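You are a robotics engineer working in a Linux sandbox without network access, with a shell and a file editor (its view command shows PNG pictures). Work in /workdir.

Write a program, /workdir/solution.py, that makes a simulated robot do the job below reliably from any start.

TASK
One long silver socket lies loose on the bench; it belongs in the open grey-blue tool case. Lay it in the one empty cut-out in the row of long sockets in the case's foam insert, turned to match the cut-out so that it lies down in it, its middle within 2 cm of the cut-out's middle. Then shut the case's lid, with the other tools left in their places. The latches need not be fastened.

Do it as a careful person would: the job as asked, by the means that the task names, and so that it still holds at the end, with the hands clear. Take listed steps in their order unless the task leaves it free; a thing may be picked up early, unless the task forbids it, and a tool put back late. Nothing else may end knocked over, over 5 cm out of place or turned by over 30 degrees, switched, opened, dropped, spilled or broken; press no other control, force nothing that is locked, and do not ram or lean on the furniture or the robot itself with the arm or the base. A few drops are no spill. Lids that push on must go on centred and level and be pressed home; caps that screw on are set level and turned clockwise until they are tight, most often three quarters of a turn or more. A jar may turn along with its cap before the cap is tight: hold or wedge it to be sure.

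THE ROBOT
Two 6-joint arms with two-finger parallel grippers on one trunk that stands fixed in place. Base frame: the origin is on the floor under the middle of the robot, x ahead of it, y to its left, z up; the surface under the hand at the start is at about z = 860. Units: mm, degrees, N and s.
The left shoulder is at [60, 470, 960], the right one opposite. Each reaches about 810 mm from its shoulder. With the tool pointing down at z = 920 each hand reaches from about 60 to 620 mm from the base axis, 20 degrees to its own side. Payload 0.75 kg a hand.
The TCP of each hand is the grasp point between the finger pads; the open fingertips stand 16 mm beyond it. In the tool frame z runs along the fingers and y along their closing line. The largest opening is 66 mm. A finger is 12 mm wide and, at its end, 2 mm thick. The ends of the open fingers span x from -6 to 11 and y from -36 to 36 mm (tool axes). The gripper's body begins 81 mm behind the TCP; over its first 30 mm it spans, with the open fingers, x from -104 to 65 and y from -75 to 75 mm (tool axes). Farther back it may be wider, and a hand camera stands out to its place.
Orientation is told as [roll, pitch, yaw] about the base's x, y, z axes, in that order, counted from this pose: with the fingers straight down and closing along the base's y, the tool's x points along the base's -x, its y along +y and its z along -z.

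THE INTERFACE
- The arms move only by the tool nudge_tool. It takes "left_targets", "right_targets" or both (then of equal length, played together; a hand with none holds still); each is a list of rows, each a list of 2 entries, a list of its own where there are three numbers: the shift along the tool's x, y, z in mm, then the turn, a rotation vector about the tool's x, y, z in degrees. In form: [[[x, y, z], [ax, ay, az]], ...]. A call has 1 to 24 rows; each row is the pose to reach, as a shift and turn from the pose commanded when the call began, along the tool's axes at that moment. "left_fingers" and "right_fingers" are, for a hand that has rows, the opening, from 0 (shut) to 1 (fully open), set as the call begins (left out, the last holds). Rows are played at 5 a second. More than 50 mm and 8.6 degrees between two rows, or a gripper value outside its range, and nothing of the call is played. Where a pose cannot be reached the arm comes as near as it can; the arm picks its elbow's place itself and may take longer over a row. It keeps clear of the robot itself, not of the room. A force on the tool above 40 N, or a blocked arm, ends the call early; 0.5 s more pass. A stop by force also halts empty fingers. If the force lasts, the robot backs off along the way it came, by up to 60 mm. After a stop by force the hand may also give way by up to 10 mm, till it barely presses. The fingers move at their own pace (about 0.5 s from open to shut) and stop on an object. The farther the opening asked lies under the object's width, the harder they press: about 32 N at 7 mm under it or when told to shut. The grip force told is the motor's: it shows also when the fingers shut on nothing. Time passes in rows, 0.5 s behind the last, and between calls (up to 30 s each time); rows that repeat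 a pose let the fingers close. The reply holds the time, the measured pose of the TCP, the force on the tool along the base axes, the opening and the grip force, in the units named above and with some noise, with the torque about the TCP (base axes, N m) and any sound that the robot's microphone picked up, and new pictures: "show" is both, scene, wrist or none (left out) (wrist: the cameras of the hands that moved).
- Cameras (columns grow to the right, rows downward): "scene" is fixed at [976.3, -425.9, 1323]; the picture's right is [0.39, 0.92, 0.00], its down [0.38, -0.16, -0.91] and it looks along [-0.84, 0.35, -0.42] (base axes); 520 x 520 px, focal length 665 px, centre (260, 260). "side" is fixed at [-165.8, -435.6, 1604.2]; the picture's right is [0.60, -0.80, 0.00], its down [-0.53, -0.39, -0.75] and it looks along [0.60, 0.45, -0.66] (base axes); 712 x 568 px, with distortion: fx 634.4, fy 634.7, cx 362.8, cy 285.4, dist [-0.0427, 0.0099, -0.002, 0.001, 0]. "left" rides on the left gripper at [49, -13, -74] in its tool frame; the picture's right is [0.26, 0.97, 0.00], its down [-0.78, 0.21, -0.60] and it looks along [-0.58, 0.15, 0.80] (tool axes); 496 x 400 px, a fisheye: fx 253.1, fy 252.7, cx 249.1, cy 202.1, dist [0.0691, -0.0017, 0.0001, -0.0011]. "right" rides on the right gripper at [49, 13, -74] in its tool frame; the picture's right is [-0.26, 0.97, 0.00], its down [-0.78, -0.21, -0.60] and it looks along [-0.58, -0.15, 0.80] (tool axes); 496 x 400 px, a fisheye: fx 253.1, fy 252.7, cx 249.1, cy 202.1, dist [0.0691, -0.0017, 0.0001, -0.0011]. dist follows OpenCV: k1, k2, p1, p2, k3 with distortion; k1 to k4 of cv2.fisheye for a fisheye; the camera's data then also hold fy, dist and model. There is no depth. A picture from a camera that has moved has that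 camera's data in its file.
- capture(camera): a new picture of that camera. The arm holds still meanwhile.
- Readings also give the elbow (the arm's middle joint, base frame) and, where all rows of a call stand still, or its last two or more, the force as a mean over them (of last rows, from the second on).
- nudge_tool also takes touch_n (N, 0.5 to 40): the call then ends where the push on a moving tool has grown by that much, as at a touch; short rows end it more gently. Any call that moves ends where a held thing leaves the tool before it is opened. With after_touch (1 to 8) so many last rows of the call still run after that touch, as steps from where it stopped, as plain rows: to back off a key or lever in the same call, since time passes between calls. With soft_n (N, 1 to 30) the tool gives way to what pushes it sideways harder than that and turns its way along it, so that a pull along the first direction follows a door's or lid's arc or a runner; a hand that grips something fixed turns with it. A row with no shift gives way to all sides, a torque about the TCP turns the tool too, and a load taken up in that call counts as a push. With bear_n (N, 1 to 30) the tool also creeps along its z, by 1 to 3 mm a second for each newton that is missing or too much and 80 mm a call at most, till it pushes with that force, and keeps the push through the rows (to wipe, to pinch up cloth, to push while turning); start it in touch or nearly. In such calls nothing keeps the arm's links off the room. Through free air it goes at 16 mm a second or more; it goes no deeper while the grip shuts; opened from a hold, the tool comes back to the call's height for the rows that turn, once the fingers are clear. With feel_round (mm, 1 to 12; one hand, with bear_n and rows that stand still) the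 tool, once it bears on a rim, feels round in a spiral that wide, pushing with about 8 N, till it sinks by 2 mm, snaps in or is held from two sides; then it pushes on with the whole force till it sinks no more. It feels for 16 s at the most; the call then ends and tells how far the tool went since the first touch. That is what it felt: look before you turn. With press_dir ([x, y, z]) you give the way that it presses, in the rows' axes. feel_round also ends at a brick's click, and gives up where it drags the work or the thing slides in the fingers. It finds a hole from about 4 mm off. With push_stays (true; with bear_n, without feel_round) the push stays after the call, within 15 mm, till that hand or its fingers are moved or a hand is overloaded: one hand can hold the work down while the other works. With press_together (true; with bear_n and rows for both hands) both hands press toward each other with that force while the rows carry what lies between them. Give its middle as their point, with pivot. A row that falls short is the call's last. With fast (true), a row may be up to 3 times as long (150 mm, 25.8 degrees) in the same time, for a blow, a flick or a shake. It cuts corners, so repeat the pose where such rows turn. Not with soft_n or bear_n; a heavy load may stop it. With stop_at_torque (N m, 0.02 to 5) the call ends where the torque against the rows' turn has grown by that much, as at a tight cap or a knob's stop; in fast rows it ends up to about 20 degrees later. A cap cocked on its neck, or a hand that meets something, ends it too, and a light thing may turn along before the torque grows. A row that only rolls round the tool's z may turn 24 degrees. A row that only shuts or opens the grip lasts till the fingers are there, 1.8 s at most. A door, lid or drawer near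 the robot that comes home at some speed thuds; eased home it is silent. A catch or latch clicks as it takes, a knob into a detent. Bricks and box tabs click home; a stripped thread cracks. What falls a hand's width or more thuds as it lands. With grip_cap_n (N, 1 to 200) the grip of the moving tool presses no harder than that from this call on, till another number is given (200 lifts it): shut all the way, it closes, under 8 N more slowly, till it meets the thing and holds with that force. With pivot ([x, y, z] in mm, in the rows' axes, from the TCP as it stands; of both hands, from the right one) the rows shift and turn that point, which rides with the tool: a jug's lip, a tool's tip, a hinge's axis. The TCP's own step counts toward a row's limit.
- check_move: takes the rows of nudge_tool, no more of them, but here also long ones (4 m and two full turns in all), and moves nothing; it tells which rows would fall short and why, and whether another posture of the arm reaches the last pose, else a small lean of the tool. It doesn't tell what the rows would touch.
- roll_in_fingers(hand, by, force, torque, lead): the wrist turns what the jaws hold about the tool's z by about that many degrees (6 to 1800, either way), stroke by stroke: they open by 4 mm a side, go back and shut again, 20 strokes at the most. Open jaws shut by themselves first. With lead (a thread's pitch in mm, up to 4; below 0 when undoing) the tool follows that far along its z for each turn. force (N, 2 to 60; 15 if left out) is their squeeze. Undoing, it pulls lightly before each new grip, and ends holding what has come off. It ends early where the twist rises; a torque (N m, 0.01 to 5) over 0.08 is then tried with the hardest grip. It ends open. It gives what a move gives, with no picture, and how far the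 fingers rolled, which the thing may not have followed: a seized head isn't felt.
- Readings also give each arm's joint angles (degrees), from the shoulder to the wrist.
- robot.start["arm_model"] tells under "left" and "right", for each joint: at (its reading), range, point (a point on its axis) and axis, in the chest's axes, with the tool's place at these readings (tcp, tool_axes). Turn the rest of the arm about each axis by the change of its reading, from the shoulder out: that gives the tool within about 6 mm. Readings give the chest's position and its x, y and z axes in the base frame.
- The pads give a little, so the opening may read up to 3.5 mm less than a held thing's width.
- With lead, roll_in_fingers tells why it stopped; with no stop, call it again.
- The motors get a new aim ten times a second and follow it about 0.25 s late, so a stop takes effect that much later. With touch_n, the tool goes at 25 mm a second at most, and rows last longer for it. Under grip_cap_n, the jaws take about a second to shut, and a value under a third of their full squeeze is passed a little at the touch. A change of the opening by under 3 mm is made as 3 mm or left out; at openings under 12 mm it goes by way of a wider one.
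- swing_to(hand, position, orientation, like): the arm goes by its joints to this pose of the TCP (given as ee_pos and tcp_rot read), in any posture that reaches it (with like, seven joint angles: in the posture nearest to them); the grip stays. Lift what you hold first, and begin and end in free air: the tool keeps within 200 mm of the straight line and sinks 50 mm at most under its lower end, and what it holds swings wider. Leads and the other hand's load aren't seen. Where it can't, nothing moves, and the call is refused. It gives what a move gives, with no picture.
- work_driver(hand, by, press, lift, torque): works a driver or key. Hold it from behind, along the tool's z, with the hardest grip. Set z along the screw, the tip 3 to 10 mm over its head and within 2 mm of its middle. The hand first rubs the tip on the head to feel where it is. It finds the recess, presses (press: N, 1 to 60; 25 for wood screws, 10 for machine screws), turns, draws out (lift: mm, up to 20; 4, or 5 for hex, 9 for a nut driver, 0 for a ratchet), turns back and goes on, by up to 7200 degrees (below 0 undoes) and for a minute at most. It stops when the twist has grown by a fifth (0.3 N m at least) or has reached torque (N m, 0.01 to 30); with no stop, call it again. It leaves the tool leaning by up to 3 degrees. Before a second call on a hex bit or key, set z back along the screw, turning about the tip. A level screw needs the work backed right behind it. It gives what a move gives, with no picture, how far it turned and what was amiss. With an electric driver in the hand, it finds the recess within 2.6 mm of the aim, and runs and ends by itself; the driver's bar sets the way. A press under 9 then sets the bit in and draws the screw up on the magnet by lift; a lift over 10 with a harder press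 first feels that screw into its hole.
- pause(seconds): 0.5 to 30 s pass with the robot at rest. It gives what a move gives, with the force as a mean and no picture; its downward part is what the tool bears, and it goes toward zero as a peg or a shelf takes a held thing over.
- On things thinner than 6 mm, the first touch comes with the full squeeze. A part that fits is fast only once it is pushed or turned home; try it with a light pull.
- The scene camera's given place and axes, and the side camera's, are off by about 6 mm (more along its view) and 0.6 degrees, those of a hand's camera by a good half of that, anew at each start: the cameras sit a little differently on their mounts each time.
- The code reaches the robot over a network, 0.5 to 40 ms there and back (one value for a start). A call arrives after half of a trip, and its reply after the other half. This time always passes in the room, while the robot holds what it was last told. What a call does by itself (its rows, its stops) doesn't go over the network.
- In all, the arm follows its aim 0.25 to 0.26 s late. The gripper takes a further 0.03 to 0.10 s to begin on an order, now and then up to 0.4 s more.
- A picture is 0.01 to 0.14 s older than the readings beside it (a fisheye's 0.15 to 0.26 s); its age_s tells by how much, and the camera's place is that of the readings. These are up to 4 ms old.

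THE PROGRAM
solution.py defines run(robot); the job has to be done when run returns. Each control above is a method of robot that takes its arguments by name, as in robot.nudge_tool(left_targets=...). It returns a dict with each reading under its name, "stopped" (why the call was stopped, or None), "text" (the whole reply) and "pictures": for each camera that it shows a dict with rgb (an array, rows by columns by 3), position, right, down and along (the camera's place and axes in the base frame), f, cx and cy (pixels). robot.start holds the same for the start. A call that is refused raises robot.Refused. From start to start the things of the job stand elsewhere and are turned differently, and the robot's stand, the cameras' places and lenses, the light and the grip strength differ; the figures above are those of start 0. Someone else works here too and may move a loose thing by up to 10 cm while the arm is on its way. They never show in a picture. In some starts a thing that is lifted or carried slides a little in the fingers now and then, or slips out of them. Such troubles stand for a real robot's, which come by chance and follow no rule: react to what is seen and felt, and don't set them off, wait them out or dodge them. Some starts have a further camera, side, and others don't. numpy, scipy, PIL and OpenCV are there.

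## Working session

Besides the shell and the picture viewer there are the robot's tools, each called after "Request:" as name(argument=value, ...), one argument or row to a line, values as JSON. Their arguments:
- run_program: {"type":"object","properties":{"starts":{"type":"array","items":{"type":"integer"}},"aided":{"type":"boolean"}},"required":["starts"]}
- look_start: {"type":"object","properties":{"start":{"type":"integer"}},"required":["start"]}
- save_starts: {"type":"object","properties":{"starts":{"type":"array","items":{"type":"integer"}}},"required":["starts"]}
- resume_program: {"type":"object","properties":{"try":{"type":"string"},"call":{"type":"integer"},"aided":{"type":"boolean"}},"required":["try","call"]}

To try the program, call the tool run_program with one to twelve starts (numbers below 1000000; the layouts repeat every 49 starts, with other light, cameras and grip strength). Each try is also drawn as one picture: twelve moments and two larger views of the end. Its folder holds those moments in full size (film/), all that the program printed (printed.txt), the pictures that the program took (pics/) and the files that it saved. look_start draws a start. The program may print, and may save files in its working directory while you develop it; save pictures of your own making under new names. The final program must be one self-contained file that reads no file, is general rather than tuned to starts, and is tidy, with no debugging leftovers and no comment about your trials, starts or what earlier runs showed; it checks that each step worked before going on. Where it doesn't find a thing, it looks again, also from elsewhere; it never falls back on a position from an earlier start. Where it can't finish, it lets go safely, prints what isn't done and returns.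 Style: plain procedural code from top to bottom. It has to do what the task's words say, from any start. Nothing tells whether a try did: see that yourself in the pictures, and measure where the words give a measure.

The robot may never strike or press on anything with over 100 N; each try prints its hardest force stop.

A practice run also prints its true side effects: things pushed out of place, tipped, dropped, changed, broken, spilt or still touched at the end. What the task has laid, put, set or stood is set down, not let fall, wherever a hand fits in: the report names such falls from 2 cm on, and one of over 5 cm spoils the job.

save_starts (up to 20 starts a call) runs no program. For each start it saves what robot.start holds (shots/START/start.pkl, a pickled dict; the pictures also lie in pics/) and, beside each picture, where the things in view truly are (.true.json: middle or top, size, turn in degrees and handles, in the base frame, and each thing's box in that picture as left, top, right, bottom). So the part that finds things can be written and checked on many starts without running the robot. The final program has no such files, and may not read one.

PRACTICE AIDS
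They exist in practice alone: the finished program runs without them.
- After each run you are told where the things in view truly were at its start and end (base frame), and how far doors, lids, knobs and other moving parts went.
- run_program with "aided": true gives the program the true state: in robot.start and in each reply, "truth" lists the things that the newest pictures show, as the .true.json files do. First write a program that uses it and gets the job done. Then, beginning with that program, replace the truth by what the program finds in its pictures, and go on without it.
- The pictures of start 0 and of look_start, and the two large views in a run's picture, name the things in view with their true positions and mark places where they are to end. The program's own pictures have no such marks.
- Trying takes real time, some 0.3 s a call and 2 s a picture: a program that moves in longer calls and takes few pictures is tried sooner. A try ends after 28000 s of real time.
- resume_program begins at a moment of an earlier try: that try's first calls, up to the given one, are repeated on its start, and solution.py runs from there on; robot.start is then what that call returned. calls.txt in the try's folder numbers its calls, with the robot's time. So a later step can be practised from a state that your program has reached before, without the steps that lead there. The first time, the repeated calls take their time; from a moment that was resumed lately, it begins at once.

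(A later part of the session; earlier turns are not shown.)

View /workdir/v/m3.png

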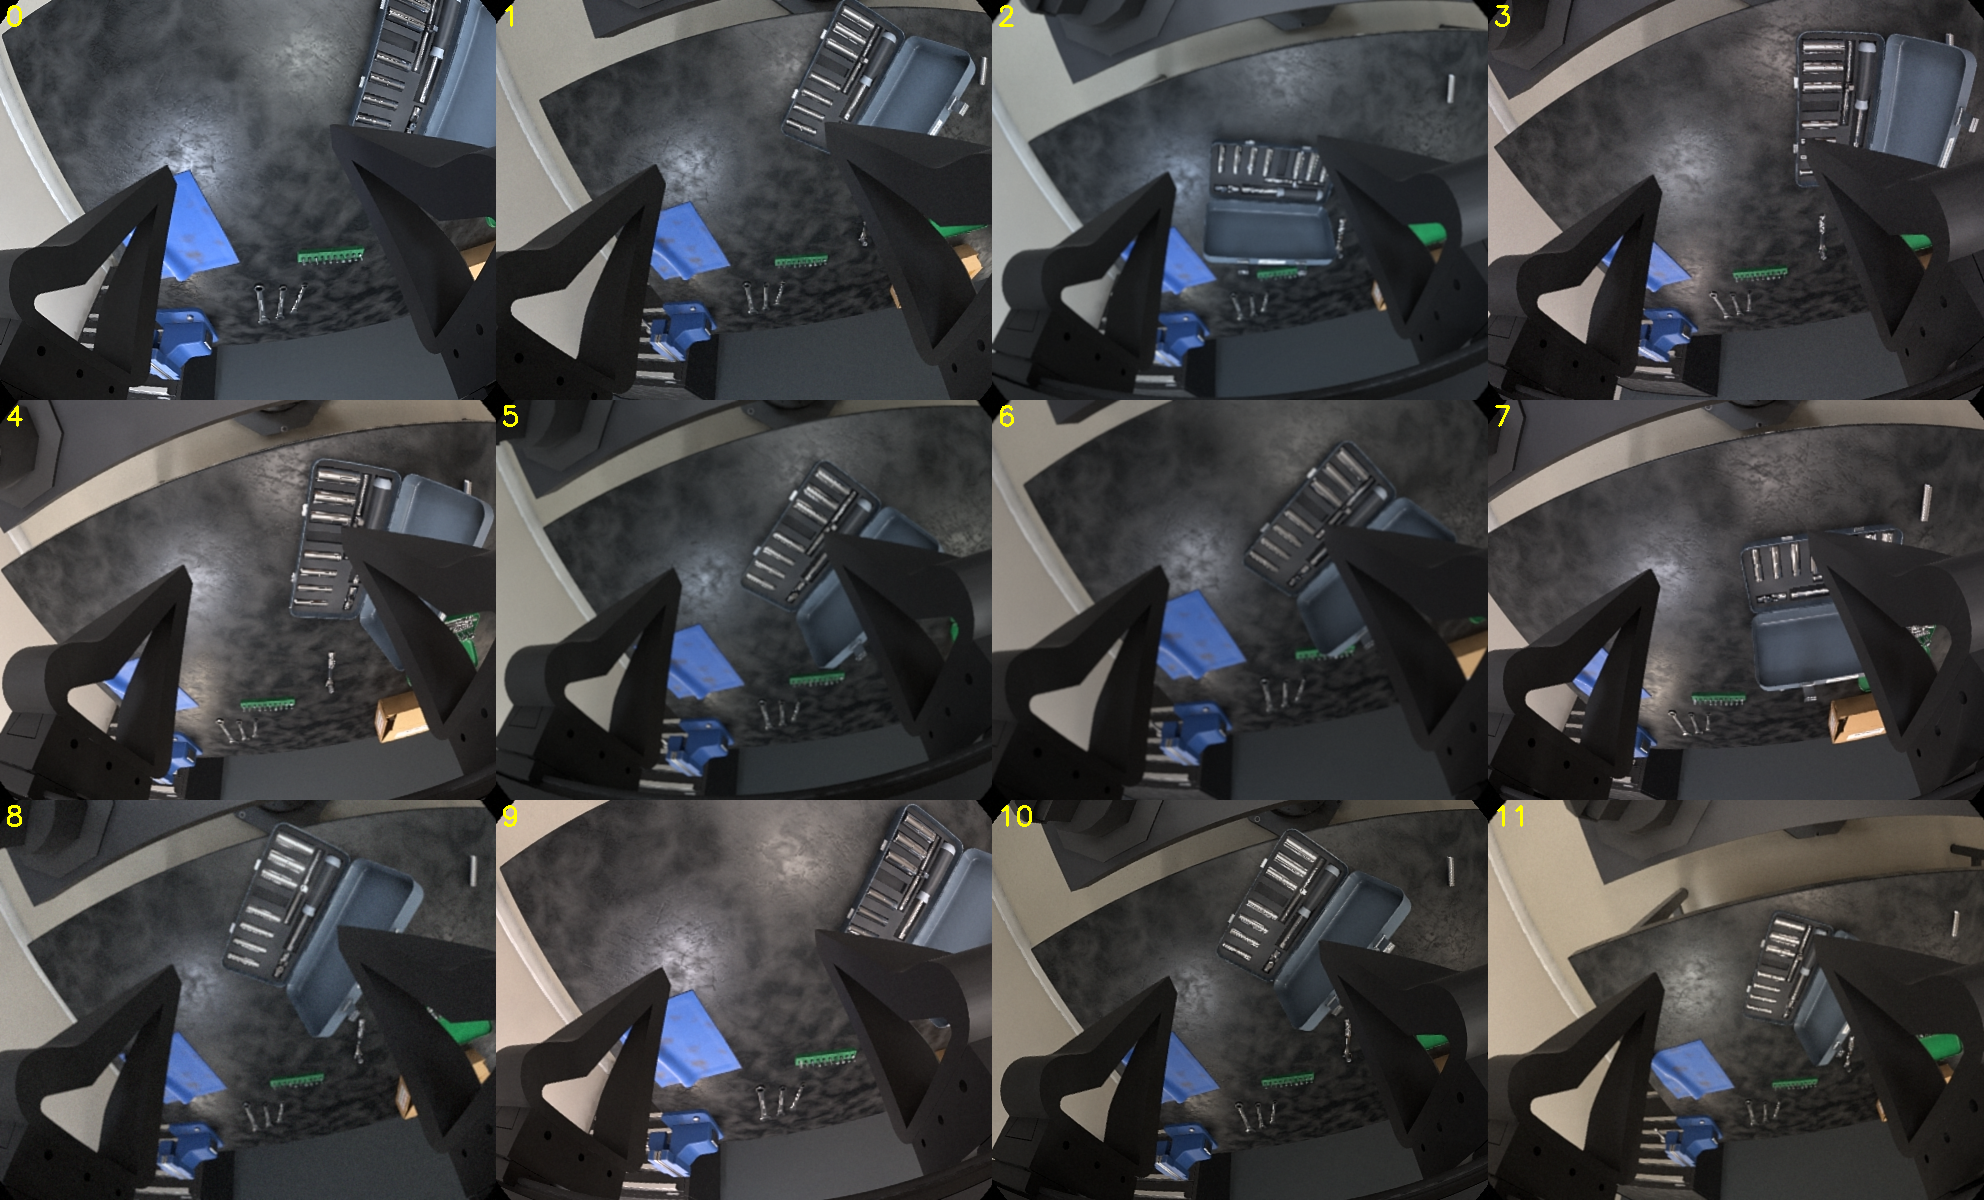

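```bash
cd /workdir; cat > camsum.py <<'E'
import pickle,numpy as np
from scipy.spatial.transform import Rotation as Ro
R0=np.diag([-1.,1,-1])
np.set_printoptions(precision=2,suppress=True,linewidth=200)
for s in range(35):
    st=pickle.load(open(f'shots/{s}/start.pkl','rb'))
    out=[]
    for h in ('right',):
        R=Ro.from_euler('xyz',st[h+'_tcp_rot'],degrees=True).as_matrix()@R0
        p=st['pictures'][h]
        out+=[R.T@(p['position']-st[h+'_ee_pos']),R.T@p['along'],p['f'],p['cx'],p['cy'],p['rgb'].shape[:2],p.get('model')]
    sc=st['pictures']['scene']
    print(s,*out,'| sc',sc['position'],sc['f'],sc.get('model'),sc['rgb'].shape[:2],'side' in st['pictures'] and st['pictures']['side']['position'],st['arm_model']['right']['point'][1],st['chest position'])
E
python3 camsum.py
```

```text
0 [ 48.49  12.32 -72.88] [-0.58 -0.15  0.8 ] 253.1 249.1 202.1 (400, 496) fisheye | sc [ 976.3 -425.9 1323. ] 665.0 None (520, 520) [-165.8 -435.6 1604.2] [60.0, -470.0, 0.0] [0.1, 0.1, 959.8]
1 [ 48.28  12.32 -73.01] [-0.58 -0.15  0.8 ] 253.1 249.1 202.1 (400, 496) fisheye | sc [-519.9 -258.3 1393.5] 578.2 None (520, 520) [ 778.2  206.9 1779.3] [60.0, -470.0, 0.0] [0.1, 0.1, 959.8]
2 [ 47.32  12.14 -71.64] [-0.58 -0.15  0.8 ] 253.1 249.1 202.1 (400, 496) fisheye | sc [1278.6 -740.3 1516.4] 714.3 None (520, 520) [ 702.9  767.6 1532.9] [60.0, -470.0, 0.0] [0.2, -0.1, 960.0]
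3 [ 48.41  12.38 -72.67] [-0.58 -0.15  0.8 ] 253.1 249.1 202.1 (400, 496) fisheye | sc [1004.8  100.9 1237.8] 677.7 None (520, 520) [1051.5 -266.7 1813.9] [60.0, -470.0, 0.0] [0.2, 0.0, 960.2]
4 [ 48.39  12.52 -73.  ] [-0.58 -0.15  0.8 ] 253.1 249.1 202.1 (400, 496) fisheye | sc [1366.   119.7 1215.9] 714.3 None (520, 520) [ 981.2  419.3 1801.1] [60.0, -470.0, 0.0] [-0.1, -0.2, 960.0]
5 [ 48.18  12.49 -72.84] [-0.58 -0.15  0.8 ] 253.1 249.1 202.1 (400, 496) fisheye | sc [1626.   561.5 1652.1] 714.3 None (520, 520) [ 944.4  -16.4 1553.3] [60.0, -470.0, 0.0] [0.1, 0.0, 960.2]
6 [ 48.31  12.42 -73.13] [-0.58 -0.15  0.8 ] 253.1 249.1 202.1 (400, 496) fisheye | sc [1201.1  152.2 1424. ] 409.9 None (520, 520) [1128.7  591.8 1927.6] [60.0, -470.0, 0.0] [-0.1, 0.2, 960.0]
7 [ 48.39  12.39 -73.22] [-0.58 -0.15  0.8 ] 253.1 249.1 202.1 (400, 496) fisheye | sc [ 329.5 1092.7 1215.7] 714.3 None (520, 520) [ 857.3   47.7 1519. ] [60.0, -470.0, 0.0] [0.0, -0.1, 960.1]
8 [ 48.01  12.36 -72.98] [-0.58 -0.15  0.8 ] 253.1 249.1 202.1 (400, 496) fisheye | sc [ 967.4  532.6 1400. ] 476.9 None (520, 520) [1319.3  107.5 1720.8] [60.0, -470.0, 0.0] [0.1, 0.0, 960.0]
9 [ 48.37  12.75 -73.04] [-0.58 -0.15  0.8 ] 253.1 249.1 202.1 (400, 496) fisheye | sc [-413.  -382.  1256.4] 455.1 None (520, 520) [ 896.3  147.7 1772.1] [60.0, -470.0, 0.0] [-0.0, 0.1, 960.1]
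10 [ 48.48  12.52 -72.91] [-0.58 -0.15  0.8 ] 253.1 249.1 202.1 (400, 496) fisheye | sc [-565.8 -205.2 1433.9] 521.4 None (520, 520) [ 989.5 -128.6 1608.4] [60.0, -470.0, 0.0] [-0.0, -0.1, 960.0]
11 [ 48.14  12.32 -73.05] [-0.58 -0.15  0.8 ] 253.1 249.1 202.1 (400, 496) fisheye | sc [-476.7 -288.7 1403.4] 596.2 None (520, 520) [ 905.3 -579.2 1532.1] [60.0, -470.0, 0.0] [-0.2, 0.1, 960.0]
12 [ 48.32  12.47 -72.97] [-0.58 -0.15  0.8 ] 253.1 249.1 202.1 (400, 496) fisheye | sc [ 633.  -801.9 1175.1] 614.0 None (520, 520) [ 963.9 -212.4 1536.8] [60.0, -470.0, 0.0] [0.1, 0.0, 960.1]
13 [ 48.11  12.62 -73.13] [-0.58 -0.15  0.8 ] 253.1 249.1 202.1 (400, 496) fisheye | sc [-444.1 -498.2 1355.5] 544.1 None (520, 520) [ 867.7  608.8 1511.2] [60.0, -470.0, 0.0] [0.0, 0.1, 960.0]
14 [ 48.86  12.62 -72.66] [-0.58 -0.15  0.8 ] 253.1 249.1 202.1 (400, 496) fisheye | sc [ 910.7  680.  1365.3] 515.4 None (520, 520) [1205.5 -358.4 1879.4] [60.0, -470.0, 0.0] [0.1, 0.0, 960.0]
15 [ 48.38  12.72 -73.22] [-0.58 -0.15  0.8 ] 253.1 249.1 202.1 (400, 496) fisheye | sc [1122.9  -46.  1311.5] 415.7 None (520, 520) [ 940.3 -638.  1848.2] [60.0, -470.0, 0.0] [0.2, 0.1, 960.1]
16 [ 48.14  12.32 -73.13] [-0.58 -0.15  0.8 ] 253.1 249.1 202.1 (400, 496) fisheye | sc [1021.4 -267.5 1255.1] 626.9 None (520, 520) [ 778.7  266.5 1601.5] [60.0, -470.0, 0.0] [0.1, 0.0, 960.0]
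17 [ 48.27  12.42 -73.06] [-0.58 -0.15  0.8 ] 253.1 249.1 202.1 (400, 496) fisheye | sc [1098.7  471.6 1272.7] 444.1 None (520, 520) [ 174.1  725.3 1685.8] [60.0, -470.0, 0.0] [0.1, 0.2, 959.9]
18 [ 48.41  12.61 -73.12] [-0.58 -0.15  0.8 ] 253.1 249.1 202.1 (400, 496) fisheye | sc [  383.6 -1018.5  1503.8] 714.3 None (520, 520) [ 713.9  407.2 1576.4] [60.0, -470.0, 0.0] [0.1, 0.0, 959.9]
19 [ 48.59  12.42 -73.1 ] [-0.58 -0.15  0.8 ] 253.1 249.1 202.1 (400, 496) fisheye | sc [-162.   595.1 1193.2] 714.3 None (520, 520) [1140.7 -119.9 1695.1] [60.0, -470.0, 0.0] [-0.0, -0.0, 959.8]
20 [ 48.01  12.31 -72.92] [-0.58 -0.15  0.8 ] 253.1 249.1 202.1 (400, 496) fisheye | sc [ 550.8 1087.5 1226.9] 714.3 None (520, 520) [ 675.4 -485.5 1419.8] [60.0, -470.0, 0.0] [-0.0, 0.0, 960.2]
21 [ 48.44  12.32 -73.25] [-0.58 -0.15  0.8 ] 253.1 249.1 202.1 (400, 496) fisheye | sc [-204.  -554.1 1289.2] 627.7 None (520, 520) [ 438.9  704.9 1842.2] [60.0, -470.0, 0.0] [0.0, 0.1, 960.1]
22 [ 48.19  12.47 -72.85] [-0.58 -0.15  0.8 ] 253.1 249.1 202.1 (400, 496) fisheye | sc [-410.7 -446.2 1217.6] 652.1 None (520, 520) [1177.5   15.6 1584.9] [60.0, -470.0, 0.0] [-0.2, 0.0, 959.9]
23 [ 48.6   12.3  -73.01] [-0.58 -0.15  0.8 ] 253.1 249.1 202.1 (400, 496) fisheye | sc [-476.1 -361.1 1286.4] 469.8 None (520, 520) [ 486.8 -558.3 1733.1] [60.0, -470.0, 0.0] [-0.1, -0.1, 959.8]
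24 [ 48.34  12.42 -73.25] [-0.58 -0.15  0.8 ] 253.1 249.1 202.1 (400, 496) fisheye | sc [ 164.6 -813.1 1245.8] 710.8 None (520, 520) [-160.7 -291.5 1664.1] [60.0, -470.0, 0.0] [-0.1, -0.1, 960.0]
25 [ 48.37  12.57 -73.12] [-0.58 -0.15  0.8 ] 253.1 249.1 202.1 (400, 496) fisheye | sc [1024.8 -551.9 1399.1] 492.7 None (520, 520) [-401.2 -336.9 1995.9] [60.0, -470.0, 0.0] [0.1, -0.1, 960.0]
26 [ 48.27  12.37 -73.02] [-0.58 -0.15  0.8 ] 253.1 249.1 202.1 (400, 496) fisheye | sc [-399.9 -395.9 1377.9] 543.8 None (520, 520) [ 978.  -186.  1560.9] [60.0, -470.0, 0.0] [-0.0, -0.0, 960.0]
27 [ 48.16  12.66 -72.96] [-0.58 -0.15  0.8 ] 253.1 249.1 202.1 (400, 496) fisheye | sc [1073.7 -125.6 1255.5] 714.3 None (520, 520) [ 969.2  254.2 1936.8] [60.0, -470.0, 0.0] [-0.1, 0.1, 960.0]
28 [ 48.31  12.23 -73.2 ] [-0.58 -0.15  0.8 ] 253.1 249.1 202.1 (400, 496) fisheye | sc [ 629.3  682.6 1253. ] 537.3 None (520, 520) [ 923.8   63.7 1585.9] [60.0, -470.0, 0.0] [0.0, 0.1, 960.0]
29 [ 48.31  12.45 -73.18] [-0.58 -0.15  0.8 ] 253.1 249.1 202.1 (400, 496) fisheye | sc [ 519.4  700.6 1322.3] 714.3 None (520, 520) [ 898.5  613.6 1781.6] [60.0, -470.0, 0.0] [-0.1, 0.0, 960.0]
30 [ 48.39  12.69 -73.02] [-0.58 -0.15  0.8 ] 253.1 249.1 202.1 (400, 496) fisheye | sc [ 906.2  243.4 1262.8] 698.3 None (520, 520) [-267.  -443.3 1452.4] [60.0, -470.0, 0.0] [-0.1, 0.1, 960.0]
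31 [ 47.96  12.33 -73.37] [-0.58 -0.15  0.8 ] 253.1 249.1 202.1 (400, 496) fisheye | sc [-187.3 -594.9 1263.4] 714.3 None (520, 520) [ 673.8 -229.1 1597.5] [60.0, -470.0, 0.0] [-0.1, 0.1, 960.1]
32 [ 48.44  12.51 -73.14] [-0.58 -0.15  0.8 ] 253.1 249.1 202.1 (400, 496) fisheye | sc [ 339.5  670.7 1260.8] 695.4 None (520, 520) [1190.9  257.  1584.9] [60.0, -470.0, 0.0] [0.0, -0.0, 960.1]
33 [ 48.47  12.22 -73.16] [-0.58 -0.15  0.8 ] 253.1 249.1 202.1 (400, 496) fisheye | sc [-344.  -562.5 1318.4] 672.0 None (520, 520) [ 845.7  -27.6 1651.1] [60.0, -470.0, 0.0] [0.1, -0.2, 959.8]
34 [ 48.39  12.25 -72.77] [-0.58 -0.15  0.8 ] 253.1 249.1 202.1 (400, 496) fisheye | sc [1018.7  224.5 1331.8] 565.8 None (520, 520) [ -92.8 -385.  1678.6] [60.0, -470.0, 0.0] [0.0, 0.0, 960.1]
```

```bash
cd /workdir; cat > lib0.py <<'E'
import numpy as np, pickle, cv2
from scipy.spatial.transform import Rotation as Ro
np.set_printoptions(precision=1,suppress=True,linewidth=200)
R0=np.diag([-1.,1,-1])
def rot_of(e): return Ro.from_euler('xyz',e,degrees=True).as_matrix()@R0
def eul_of(R): return Ro.from_matrix(R@R0.T).as_euler('xyz',degrees=True)
def Rz(a): return Ro.from_euler('z',a,degrees=True).as_matrix()
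def Ry(a): return Ro.from_euler('y',a,degrees=True).as_matrix()
def down(yaw,tilt=0): return Rz(yaw)@Ry(tilt)@R0
class S: pass
G=S()
def init(robot):
    G.robot=robot; G.r=robot.start; G.cmd={}; G.log=[]
    for h in ('left','right'):
        G.cmd[h]=(np.array(G.r[h+'_ee_pos'],float),rot_of(G.r[h+'_tcp_rot']))
def meas(h): return np.array(G.r[h+'_ee_pos'],float),rot_of(G.r[h+'_tcp_rot'])
def rep(h,tag=''):
    p,R=meas(h); pc,Rc=G.cmd[h]
    print(tag,h,'t',G.r['time_s'],'p',p,'err',p-pc,'rerr',Ro.from_matrix(R@Rc.T).as_rotvec(degrees=True),'F',G.r[h+'_ft_force'],'w',G.r[h+'_gripper_width'],'j',G.r[h+'_joint angles'],'stop',G.r['stopped'])
def swing(h,p,R,like=None):
    kw={} if like is None else {'like':like}
    G.r=G.robot.swing_to(hand=h,position=[float(x) for x in p],orientation=[float(x) for x in eul_of(R)],**kw)
    G.cmd[h]=(np.array(p,float),R); rep(h,'swing')
def path(h,poses,fingers=None,**kw):
    for i in range(0,len(poses),24):
        p0,Ra=G.cmd[h]
        rows=[[(Ra.T@(p-p0)).tolist(),Ro.from_matrix(Ra.T@R).as_rotvec(degrees=True).tolist()] for p,R in poses[i:i+24]]
        a={h+'_targets':rows}
        if fingers is not None: a[h+'_fingers']=fingers
        G.r=G.robot.nudge_tool(**a,**kw)
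        G.cmd[h]=poses[i:i+24][-1]
        if G.r['stopped']: break
    return G.r
def line(p0,Ra,p,R,step=30,astep=8):
    rv=Ro.from_matrix(Ra.T@R).as_rotvec()
    n=max(1,int(np.ceil(max(np.linalg.norm(p-p0)/step,np.degrees(np.linalg.norm(rv))/astep))))
    return [(p0+(p-p0)*k/n,Ra@Ro.from_rotvec(rv*k/n).as_matrix()) for k in range(1,n+1)]
def move(h,p,R=None,step=30,fingers=None,hold=0,tag='move',**kw):
    p0,Ra=G.cmd[h]; p=np.array(p,float)
    if R is None: R=Ra
    path(h,line(p0,Ra,p,R,step)+[(p,R)]*hold,fingers,**kw); rep(h,tag)
    return G.r
def snap(c,tag=''):
    r=G.robot.capture(camera=c)
    G.log.append(dict(tag=tag,cam=c,pic=r['pictures'][c],r={k:v for k,v in r.items() if k!='pictures'}))
    return r
def save(): pickle.dump(dict(start=G.robot.start,log=G.log),open('log.pkl','wb'))
def things(r): 
    t=r['truth']
    return {x['name']:x for x in (t if isinstance(t,list) else t['things'])}
E
cat > exp1.py <<'E'
def run(robot):
    import os
    print(os.getcwd(), os.path.exists('/workdir/lib0.py'), [x for x in dir(robot) if not x.startswith('_')])
    init(robot)
    print(type(robot.start['truth']))
    T=things(robot.start)
    c=T['tool case']; yaw=c['yaw']; C=np.array(c['centre'])
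    u=Rz(yaw)[:,0]; v=Rz(yaw)[:,1]
    slot=C+u*-16-v*20
    s=np.array(T['10 mm deep socket']['centre'])
    print(robot.check_move(right_targets=[[[0,0,0],[0,0,0]],[[-600,0,0],[0,0,0]]])['text'])
    swing('left',[s[0],s[1]+30,1060],down(0))
    print(G.r['text'])
    snap('left')
    for z in (1000,950,910):
        move('left',[s[0],s[1],z]); snap('left')
    move('left',[s[0],s[1]+100,1060])
    # tool +x toward the lid
    y=yaw-90
    swing('right',[slot[0],slot[1],1100],down(y)); snap('right')
    for z in (1050,1000,960,920):
        move('right',[slot[0],slot[1],z]); snap('right')
    snap('scene')
    print(G.r['text'])
    save()
E
cat lib0.py exp1.py > solution.py
```

```text
(no output)
```

Request:
run_program(
  starts=[0],
  aided=true,
)

```text
start 0: the program ran to its end; ended at 13 s after 21 calls; force stops 0; side effects: none; picture: runs/003_start0/film.png
truly, at the start (base frame, mm): 10 mm deep socket middle [335.0, 100.0, 867.0], turned -90.0 degrees; tool case foam top [398.0, -176.0, 874.0], turned -20.0 degrees; tool case lid middle [429.0, -88.0, 933.0], turned to 105.0 degrees (shut 0.0, open 105.0); tool case left latch middle [386.0, -67.0, 1006.0], turned to 80.0 degrees (shut 0.0, open 80.0); tool case right latch middle [476.0, -100.0, 1006.0], turned to 80.0 degrees (shut 0.0, open 80.0); spinner handle middle [386.0, -135.0, 877.0], turned -109.0 degrees; tee handle head middle [362.0, -149.0, 875.0], slid to -0.0 (shut 0.0, open 47.0); 13 mm deep socket middle [304.0, -166.0, 875.0], turned -20.0 degrees; sliding tee handle middle [362.0, -149.0, 872.0], turned -20.0 degrees; 12 mm deep socket middle [329.0, -175.0, 874.0], turned -20.0 degrees; 7 mm deep socket middle [453.0, -219.0, 872.0], turned -19.0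 degrees; 6 mm deep socket middle [478.0, -228.0, 872.0], turned -19.0 degrees; 8 mm deep socket middle [428.0, -210.0, 872.0], turned -20.0 degrees; 9 mm deep socket middle [403.0, -201.0, 872.0], turned -20.0 degrees; 11 mm deep socket middle [352.0, -183.0, 874.0], turned -20.0 degrees; tool case middle [397.0, -178.0, 872.0], turned -20.0 degrees
truly, at the end (base frame, mm): 10 mm deep socket middle [335.0, 100.0, 867.0], turned -90.0 degrees; tool case foam top [398.0, -176.0, 874.0], turned -20.0 degrees; tool case lid middle [429.0, -88.0, 933.0], turned to 105.0 degrees (shut 0.0, open 105.0); 11 mm deep socket middle [352.0, -183.0, 874.0], turned -20.0 degrees; 9 mm deep socket middle [403.0, -201.0, 872.0], turned -20.0 degrees; tool case middle [397.0, -178.0, 872.0], turned -20.0 degrees; tee handle head middle [362.0, -149.0, 875.0], slid to -0.0 (shut 0.0, open 47.0); sliding tee handle middle [362.0, -149.0, 872.0], turned -20.0 degrees; 12 mm deep socket middle [329.0, -175.0, 874.0], turned -20.0 degrees; 8 mm deep socket middle [428.0, -210.0, 872.0], turned -20.0 degrees; spinner handle middle [386.0, -135.0, 877.0], turned -109.0 degrees; 13 mm deep socket middle [304.0, -166.0, 875.0], turned -20.0 degrees; 7 mm deep socket middle [453.0, -219.0, 872.0], turned -19.0 degrees; universal joint middle [475.0, -164.0, 872.0], turned 88.0 degrees; 6 mm deep socket middle [478.0, -228.0, 872.0], turned -19.0 degrees; universal joint cross middle [484.0, -168.0, 872.0], turned to 0.0 degrees (shut 0.0, open 40.0)
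truly, parts that move: tool case lid turns from 0 (shut) to 105 (open) degrees: 105 at the start, 105 to 105 on the way, 105 at the end; tool case left latch turns from 0 (shut) to 80 (open) degrees: 80 at the start, 80 to 80 on the way, 80 at the end; tool case right latch turns from 0 (shut) to 80 (open) degrees: 80 at the start, 80 to 80 on the way, 80 at the end; tee handle head slides from 0 (shut) to 47 (open) mm: -0 at the start, -0 to -0 on the way, -0 at the end; ratchet drive square turns from 0 (shut) to 360 (open) degrees: -0 at the start, -0 to -0 on the way, -0 at the end; universal joint cross turns from 0 (shut) to 40 (open) degrees: 0 at the start, 0 to 0 on the way, 0 at the end
orque: [0.02, 0.25, 0.05]
right_gripper_width: 66.0
right_grip_force: 0.2
right_joint angles: [14.4, 1.1, 0.0, 81.1, -0.2, 98.6, 14.3]
right_elbow: [123.2, -454.1, 1258.9]
chest position: [0.1, 0.1, 959.8]
chest axes: [[1.0, 0.0, 0.0], [0.0, 1.0, 0.0], [0.0, 0.0, 1.0]]
move left t 3.1 p [335.5 101.5 996.9] err [ 0.5  1.5 -3.1] rerr [ 0.4  0.3 -0.1] F [3.0, -3.2, 6.9] w 66.0 j [53.2, 20.9, 0.0, 73.4, 0.1, 86.2, 53.0] stop None
move left t 4.1 p [335.6 100.3 948.8] err [ 0.6  0.3 -1.2] rerr [ 0.4  0.4 -0.2] F [2.0, -2.7, 6.8] w 66.0 j [53.3, 22.6, 0.0, 80.0, 0.1, 78.0, 53.0] stop None
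move left t 5.0 p [335.  100.7 910.2] err [0.  0.7 0.2] rerr [ 0.4  0.3 -0.2] F [2.0, -3.4, 5.6] w 66.0 j [53.3, 24.5, 0.0, 84.6, 0.1, 71.4, 53.0] stop None
move left t 7.0 p [ 335.2  198.1 1043. ] err [  0.2  -1.9 -17. ] rerr [ 1.9  1.9 -0. ] F [-0.2, -0.3, -8.8] w 66.0 j [44.6, 7.1, 0.0, 84.3, 0.1, 91.2, 44.6] stop None
swing right t 9.5 p [ 375.  -193.8 1093.9] err [-0.1 -2.5 -6.1] rerr [-0.7  0.6  0.2] F [-13.0, -12.8, -10.1] w 66.0 j [41.3, 13.3, 0.0, 66.0, -0.1, 101.5, 151.0] stop None
move right t 10.4 p [ 377.2 -191.1 1040.4] err [ 2.1  0.2 -9.6] rerr [-1.   1.   0.2] F [10.9, 10.0, 6.2] w 66.0 j [41.4, 13.3, 0.0, 76.3, -0.1, 91.8, 151.1] stop None
move right t 11.4 p [ 376.1 -192.5  993.8] err [ 1.  -1.2 -6.2] rerr [-0.7  0.7  0.2] F [8.1, 6.0, 4.7] w 66.0 j [41.4, 13.4, 0.0, 85.2, -0.1, 82.4, 151.1] stop None
move right t 12.3 p [ 374.7 -192.3  959.9] err [-0.4 -1.  -0.1] rerr [-0.2  0.1  0.2] F [2.5, 1.1, 6.9] w 66.0 j [41.5, 14.0, 0.0, 90.9, -0.1, 75.2, 151.2] stop None
move right t 13.3 p [ 374.4 -192.5  920.1] err [-0.7 -1.2  0.1] rerr [-0.2  0.1  0.2] F [2.9, 2.8, 6.8] w 66.0 j [41.5, 16.3, 0.0, 95.5, -0.1, 68.3, 151.2] stop None
time_s: 13.3
left_ee_pos: [335.2, 198.4, 1043.6]
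left_tcp_rot: [1.9, 1.9, 0.0]
left_ft_force: [-0.6, -0.6, -8.4]
left_wrist_torque: [-0.29, -0.25, 0.02]
left_gripper_width: 66.0
left_grip_force: 0.1
left_joint angles: [44.6, 7.1, 0.0, 84.3, 0.1, 91.3, 44.5]
left_elbow: [127.9, 401.8, 1250.0]
right_ee_pos: [374.4, -192.5, 920.1]
right_tcp_rot: [0.0, -0.2, -109.8]
right_ft_force: [2.9, 2.8, 6.8]
right_wrist_torque: [-0.27, 0.25, 0.01]
right_gripper_width: 66.0
right_grip_force: 0.1
right_joint angles: [41.5, 16.3, 0.0, 95.5, -0.1, 68.3, 151.2]
right_elbow: [166.1, -375.8, 1230.9]
right joints allow a turn about the tool's z of: [20.0, -320.0]
chest position: [0.1, 0.1, 959.8]
chest axes: [[1.0, 0.0, 0.0], [0.0, 1.0, 0.0], [0.0, 0.0, 1.0]]
```

```bash
cd /workdir; ls -R runs/003_start0 | head -50; head -12 runs/003_start0/printed.txt; cat runs/003_start0/calls.txt | cut -c1-200 | head -30
cat > tile.py <<'E'
import sys,cv2,numpy as np
out=sys.argv[1]; n=int(sys.argv[2]); sc=float(sys.argv[3])
ims=[]
for f in sys.argv[4:]:
    im=cv2.imread(f); im=cv2.resize(im,None,fx=sc,fy=sc,interpolation=cv2.INTER_CUBIC if sc>1 else cv2.INTER_AREA)
    cv2.putText(im,'/'.join(f.split('/')[-3::2])[-34:],(5,15),0,0.5,(0,255,255),1); ims.append(im)
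h=max(i.shape[0] for i in ims); w=max(i.shape[1] for i in ims)
ims=[cv2.copyMakeBorder(i,0,h-i.shape[0],0,w-i.shape[1],0) for i in ims]
while len(ims)%n: ims.append(np.zeros_like(ims[0]))
cv2.imwrite(out,np.vstack([np.hstack(ims[i:i+n]) for i in range(0,len(ims),n)]))
E
python3 tile.py v/a.png 3 1.2 runs/003_start0/pics/*[1-9]_left.png runs/003_start0/pics/*_right.png
```

```text
runs/003_start0:
calls.txt
film
film.png
log.pkl
pics
printed.txt
solution.py

runs/003_start0/film:
00_0s.png
01_0s.png
02_5s.png
03_5s.png
04_5s.png
05_10s.png
06_10s.png
07_13s.png
08_13s.png
09_13s.png
10_13s.png
11_13s.png

runs/003_start0/pics:
000_left.json
000_left.png
000_right.json
000_right.png
000_scene.json
000_scene.png
000_side.json
000_side.png
003_left.json
003_left.png
005_left.json
005_left.png
007_left.json
007_left.png
010_left.json
010_left.png
013_right.json
013_right.png
016_right.json
016_right.png
018_right.json
018_right.png
020_right.json
020_right.png
022_right.json
022_right.png
/workdir/runs/003_start0 True ['Refused', 'start']
<class 'list'>
right hand would fall short: row 2 (row 2: joint 5 at its end (1 is at the shoulder); short by 457.0 mm and 0.0 degrees; no clear posture reaches the last pose from here)
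swing left t 2.0 p [ 334.9  127.8 1039.6] err [ -0.1  -2.2 -20.4] rerr [ 2.4  2.  -0. ] F [10.3, -14.3, 3.8] w 66.0 j [51.2, 18.2, 0.0, 69.4, 0.1, 95.6, 51.1] stop None
time_s: 2.0
left_ee_pos: [334.9, 127.8, 1039.6]
left_tcp_rot: [2.4, 2.0, 0.0]
left_ft_force: [10.3, -14.3, 3.8]
left_wrist_torque: [0.27, 0.28, 0.03]
left_gripper_width: 66.0
left_grip_force: 0.0
left_joint angles: [51.2, 18.2, 0.0, 69.4, 0.1, 95.6, 51.1]
1 0.1 s check_move
2 2.0 s swing_to
3 2.0 s capture
4 3.1 s nudge_tool
5 3.2 s capture
6 4.1 s nudge_tool
7 4.1 s capture
8 5.0 s nudge_tool
9 5.1 s capture
10 7.0 s nudge_tool
11 9.5 s swing_to
12 9.5 s capture
13 10.4 s nudge_tool
14 10.4 s capture
15 11.4 s nudge_tool
16 11.4 s capture
17 12.3 s nudge_tool
18 12.3 s capture
19 13.3 s nudge_tool
20 13.3 s capture
21 13.3 s capture
```

View /workdir/v/a.png

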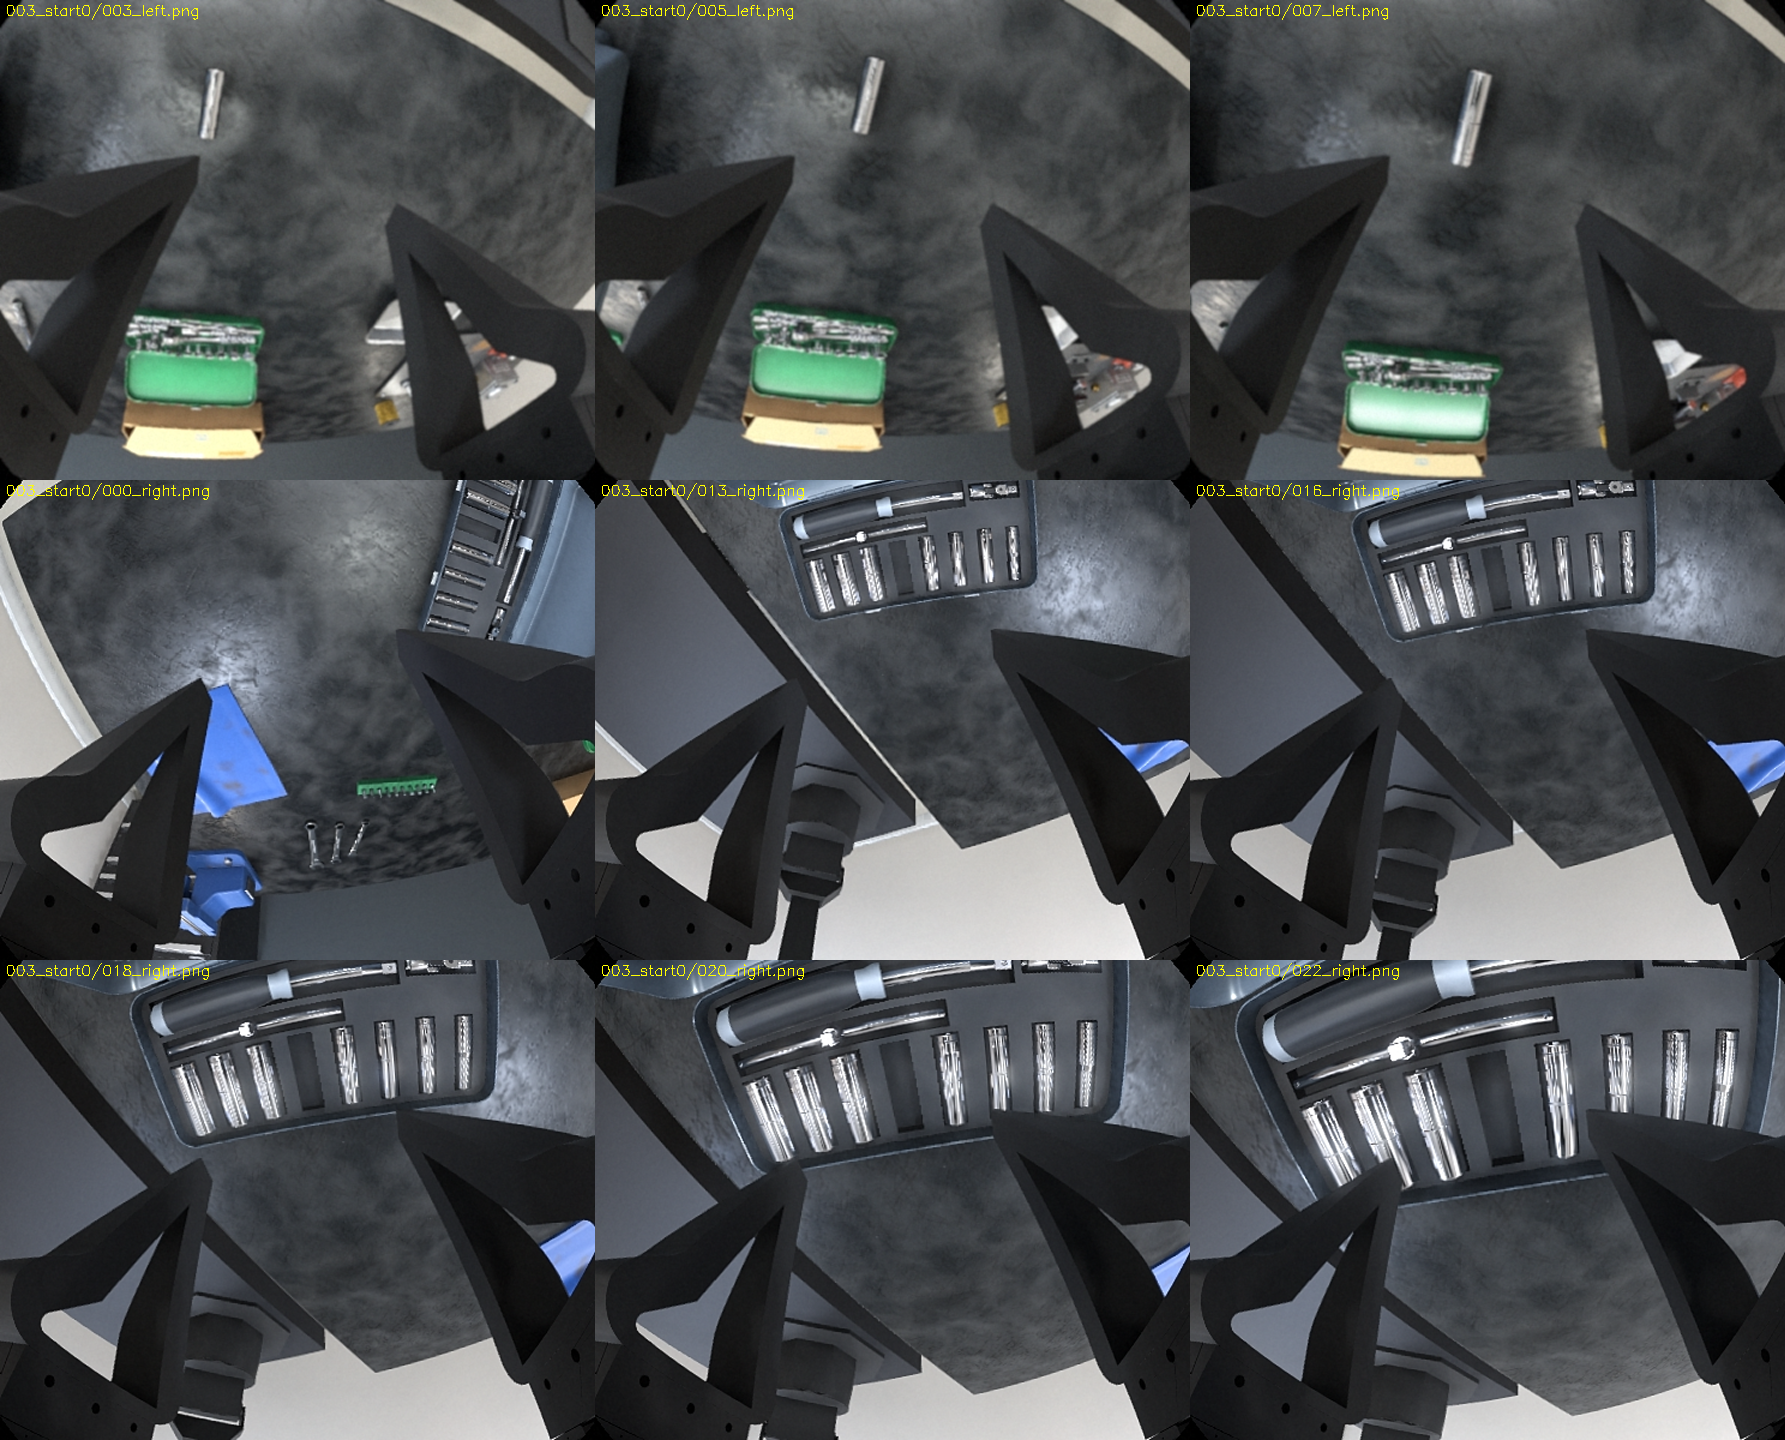

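```bash
cd /workdir; cat >> lib0.py <<'E'
L1=np.hypot(59.5,300.); A1=np.degrees(np.arctan2(59.5,300.)); L2=300.; L3=199.7
def sh(h): return np.array([60.,470. if h=='left' else -470.,960.])
def Rx(a): return Ro.from_euler('x',a,degrees=True).as_matrix()
def ik(h,p,R):
    w=np.asarray(p)-L3*R[:,2]-sh(h)
    a=np.degrees(np.arctan2(w[1],w[0])); r=np.hypot(w[0],w[1]); d=np.hypot(r,w[2])
    if d>L1+L2: return None
    e=np.degrees(np.arccos((d*d-L1*L1-L2*L2)/(2*L1*L2)))
    b=np.degrees(np.arctan2(r,w[2]))-np.degrees(np.arctan2(L2*np.sin(np.radians(e)),L1+L2*np.cos(np.radians(e))))
    q2=b-A1; q3=e+A1
    M=(Rz(a)@Ry(q2+q3)).T@R
    q4,q5,q6=Ro.from_matrix(M).as_euler('ZYZ',degrees=True)
    return np.array([a,q2,q3,q4,q5,q6])
def fk(h,q):
    Ra=Rz(q[0]); w=sh(h)+Ra@(Ry(q[1]+A1)[:,2]*L1+Ry(q[1]+q[2])[:,2]*L2)
    R=Ra@Ry(q[1]+q[2])@Rz(q[3])@Ry(q[4])@Rz(q[5])
    return w+L3*R[:,2],R
E
python3 -c "
from lib0 import *
import pickle
for s in (0,1,5):
  st=pickle.load(open(f'shots/{s}/start.pkl','rb'))
  for h in ('left','right'): print(ik(h,st[h+'_ee_pos'],rot_of(st[h+'_tcp_rot'])),st[h+'_joint angles'])
print(ik('right',[374.4, -192.5, 920.1],rot_of([0.0, -0.2, -109.8])))
"
cat > exp2.py <<'E'
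def run(robot):
    init(robot)
    np.set_printoptions(precision=2)
    T=things(robot.start)
    c=T['tool case']; yaw=c['yaw']; C=np.array(c['centre'])
    u=Rz(yaw)[:,0]; v=Rz(yaw)[:,1]
    h='right'
    slot=C+u*-16-v*20
    swing('left',[300,400,1100],down(0))
    swing(h,[slot[0],slot[1],1060],down(yaw-90))
    move(h,[slot[0],slot[1],930])
    q0=ik(h,*G.cmd[h])
    for j,amp in ((0,.25),(1,.4),(2,.4),(3,.5),(4,.5),(5,.5)):
        print('joint',j)
        for k in (1,2,3,4,5,4,3,2,1,0,-1,-2,-3,-4,-5,-6,-5,-4,-3,-2,-1,0):
            q=q0.copy(); q[j]+=k*amp*(-1 if j in(1,2) else 1)
            path(h,[fk(h,q)])
            qm=ik(h,*meas(h))
            print('  c %.2f'%(q[j]-q0[j]),qm-q0,G.r[h+'_ft_force'])
    move(h,[slot[0],slot[1],1060])
    R=Rz(yaw)@Rx(20)@Rz(0)@R0
    def P(vv,z): 
        p=C+v*vv; p[2]=z; return p
    move(h,P(100,1050),R)
    move(h,P(100,985),R,step=15)
    snap('right');snap('scene')
    for vv,z in ((70,985),(55,985),(40,985),(25,985),(10,980),(-5,970),(-20,960)):
        move(h,P(vv,z),R,step=5)
        r=snap('scene'); t=things(r); print('   lid',t['tool case lid']['now'],t.get('tool case',{}).get('centre'),[l for l in G.r['text'].split('\n') if 'sound' in l or 'micro' in l])
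    save()
E
cat lib0.py exp2.py > solution.py
cat > /workdir/last.sh <<'E'
ls -d /workdir/runs/* | sort | tail -${1:-1}
E
```

```text
[-62.7  45.1  15.   -0.  122.7 -62.6] [62.7, 48.4, 0.0, 8.2, 0.1, 126.2, 62.6]
[14.4  1.1 81.1 -0.1 98.6 14.4] [14.4, 1.1, 0.0, 81.1, -0.1, 98.6, 14.3]
[  0.1 -19.3  90.9   0.  108.7   0.1] [-0.1, -19.3, 0.0, 90.9, 0.0, 108.8, -0.2]
[ 21.  -14.8  81.4  -0.2 113.7  20.9] [21.0, -14.8, 0.0, 81.4, -0.1, 113.8, 20.8]
[-60.9  22.2  51.7  -0.  106.9 -60.8] [60.9, 22.2, 0.0, 51.7, 0.0, 106.9, 60.8]
[ 49.2   0.7  73.8  -0.  106.   49.1] [49.1, 0.7, 0.0, 73.8, 0.0, 106.0, 49.1]
[ 41.5  16.3  95.5  -0.1  68.4 151.3]
```

Request:
run_program(
  starts=[0],
  aided=true,
)

```text
start 0: the program ran to its end; ended at 119 s after 154 calls; force stops 0; side effects: case lid is still touched; picture: runs/004_start0/film.png
truly, at the start (base frame, mm): 10 mm deep socket middle [335.0, 100.0, 867.0], turned -90.0 degrees; tool case foam top [398.0, -176.0, 874.0], turned -20.0 degrees; tool case lid middle [429.0, -88.0, 933.0], turned to 105.0 degrees (shut 0.0, open 105.0); tool case left latch middle [386.0, -67.0, 1006.0], turned to 80.0 degrees (shut 0.0, open 80.0); tool case right latch middle [476.0, -100.0, 1006.0], turned to 80.0 degrees (shut 0.0, open 80.0); spinner handle middle [386.0, -135.0, 877.0], turned -109.0 degrees; tee handle head middle [362.0, -149.0, 875.0], slid to -0.0 (shut 0.0, open 47.0); 13 mm deep socket middle [304.0, -166.0, 875.0], turned -20.0 degrees; sliding tee handle middle [362.0, -149.0, 872.0], turned -20.0 degrees; 12 mm deep socket middle [329.0, -175.0, 874.0], turned -20.0 degrees; 7 mm deep socket middle [453.0, -219.0, 872.0], turned -19.0 degrees; 6 mm deep socket middle [478.0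, -228.0, 872.0], turned -19.0 degrees; 8 mm deep socket middle [428.0, -210.0, 872.0], turned -20.0 degrees; 9 mm deep socket middle [403.0, -201.0, 872.0], turned -20.0 degrees; 11 mm deep socket middle [352.0, -183.0, 874.0], turned -20.0 degrees; tool case middle [397.0, -178.0, 872.0], turned -20.0 degrees
truly, at the end (base frame, mm): 10 mm deep socket middle [335.0, 100.0, 867.0], turned -90.0 degrees; tool case foam top [398.0, -176.0, 874.0], turned -20.0 degrees; tool case lid middle [401.0, -167.0, 922.0], turned to 18.7 degrees (shut 0.0, open 105.0); tool case left latch middle [332.0, -219.0, 931.0], turned to 80.0 degrees (shut 0.0, open 80.0); tool case right latch middle [422.0, -251.0, 931.0], turned to 80.0 degrees (shut 0.0, open 80.0); 9 mm deep socket middle [403.0, -202.0, 872.0], turned -20.0 degrees; tool case middle [397.0, -178.0, 872.0], turned -20.0 degrees; 11 mm deep socket middle [352.0, -183.0, 874.0], turned -20.0 degrees; 8 mm deep socket middle [428.0, -210.0, 872.0], turned -20.0 degrees; tee handle head middle [362.0, -149.0, 875.0], slid to -0.0 (shut 0.0, open 47.0); sliding tee handle middle [362.0, -149.0, 872.0], turned -20.0 degrees; 12 mm deep socket middle [329.0, -175.0, 874.0], turned -20.0 degrees; 7 mm deep socket middle [453.0, -219.0, 872.0], turned -19.0 degrees; spinner handle middle [386.0, -135.0, 877.0], turned -109.0 degrees; 13 mm deep socket middle [304.0, -166.0, 875.0], turned -20.0 degrees; universal joint middle [475.0, -164.0, 872.0], turned -19.0 degrees
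truly, parts that move: tool case lid turns from 0 (shut) to 105 (open) degrees: 105 at the start, 18.7 to 105 on the way, 18.7 at the end; tool case left latch turns from 0 (shut) to 80 (open) degrees: 80 at the start, 80 to 80 on the way, 80 at the end; tool case right latch turns from 0 (shut) to 80 (open) degrees: 80 at the start, 80 to 80 on the way, 80 at the end; tee handle head slides from 0 (shut) to 47 (open) mm: -0 at the start, -0 to -0 on the way, -0 at the end; universal joint cross turns from 0 (shut) to 40 (open) degrees: 0 at the start, 0 to 0 on the way, 0 at the end; universal joint tip turns from 0 (shut) to 40 (open) degrees: 0 at the start, 0 to 0 on the way, 0 at the end
[3.5, 2.3, -4.1]
  c -3.00 [-0.08  1.83  0.6  -0.11 -0.15 -2.82] [3.0, 2.2, -3.6]
  c -2.50 [-0.08  1.83  0.6  -0.11 -0.15 -2.82] [2.9, 1.6, -4.8]
  c -2.00 [-0.09  1.83  0.6  -0.09 -0.15 -2.33] [1.7, 2.1, -5.5]
  c -1.50 [-0.09  1.84  0.6  -0.07 -0.15 -1.95] [0.3, -0.2, -5.7]
  c -1.00 [-0.06  1.8   0.64 -0.14 -0.22 -1.39] [0.1, 0.9, -4.7]
  c -0.50 [-0.08  1.81  0.64 -0.11 -0.21 -0.72] [5.3, 4.1, -4.1]
  c 0.00 [-0.08  1.81  0.64 -0.1  -0.21 -0.43] [4.6, 5.1, -4.2]
move right t 105.2 p [ 375.9 -191.  1039.3] err [  0.78   0.32 -20.7 ] rerr [-1.85  1.94  0.27] F [-1.8, -0.3, -8.0] w 66.0 j [41.5, 14.1, 0.0, 75.4, -0.1, 93.1, 151.2] stop None
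move right t 108.3 p [ 428.8  -86.9 1041.4] err [-2.4  -2.87 -8.6 ] rerr [-1.18  0.86 -0.4 ] F [-15.5, -13.2, -6.8] w 66.0 j [42.9, 23.7, 0.0, 62.5, 8.8, 77.3, 62.6] stop None
move right t 109.8 p [431.4 -85.2 982.6] err [ 0.2  -1.17 -2.4 ] rerr [-0.56  0.21 -0.3 ] F [4.2, 2.7, 6.6] w 66.0 j [42.8, 24.1, 0.0, 73.3, 9.6, 65.5, 60.4] stop None
move right t 111.6 p [ 420.6 -110.7  966.6] err [ -0.34   1.52 -18.4 ] rerr [-1.53  1.63 -0.28] F [14.9, 15.1, 3.7] w 66.0 j [41.2, 20.7, 0.0, 81.4, 10.6, 62.7, 58.1] stop None
   lid 97.6 [397.0, -178.0, 872.0] []
move right t 112.7 p [ 414.8 -125.5  966.3] err [ -1.01   0.82 -18.7 ] rerr [-1.63  1.66 -0.18] F [14.9, 13.4, 2.8] w 66.0 j [40.3, 18.2, 0.0, 85.4, 11.0, 61.7, 56.6] stop None
   lid 88.5 [397.0, -178.0, 872.0] []
move right t 113.9 p [ 410.5 -139.4  966.3] err [ -0.18   1.01 -18.7 ] rerr [-1.59  1.75 -0.18] F [14.9, 13.9, 1.9] w 66.0 j [39.2, 15.9, 0.0, 88.7, 11.4, 60.8, 55.2] stop None
   lid 80.8 [397.0, -178.0, 872.0] []
move right t 115.0 p [ 405.6 -154.4  967. ] err [  0.05   0.11 -18.  ] rerr [-1.59  1.75 -0.18] F [15.6, 12.2, 2.4] w 66.0 j [38.1, 13.4, 0.0, 92.2, 11.9, 60.0, 53.7] stop None
   lid 71.2 [397.0, -178.0, 872.0] []
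move right t 116.4 p [ 399.7 -168.5  962.9] err [ -0.72   0.1  -17.1 ] rerr [-1.5   1.72 -0.18] F [13.1, 10.6, 1.9] w 66.0 j [37.0, 11.2, 0.0, 96.2, 12.4, 58.5, 52.1] stop None
   lid 59.2 [397.0, -178.0, 872.0] []
move right t 117.8 p [ 395.  -183.8  952.9] err [ -0.29  -1.1  -17.1 ] rerr [-1.56  1.85 -0.18] F [13.4, 10.2, 0.5] w 66.0 j [35.6, 9.6, 0.0, 100.5, 13.2, 56.3, 49.9] stop None
   lid 30.7 [397.0, -178.0, 872.0] []
move right t 119.1 p [ 389.1 -197.9  943.7] err [ -1.06  -1.11 -16.3 ] rerr [-1.56  1.85 -0.18] F [13.2, 9.3, -0.1] w 66.0 j [34.3, 8.0, 0.0, 104.6, 14.0, 54.2, 47.8] stop None
   lid 18.7 [397.0, -178.0, 872.0] []
```

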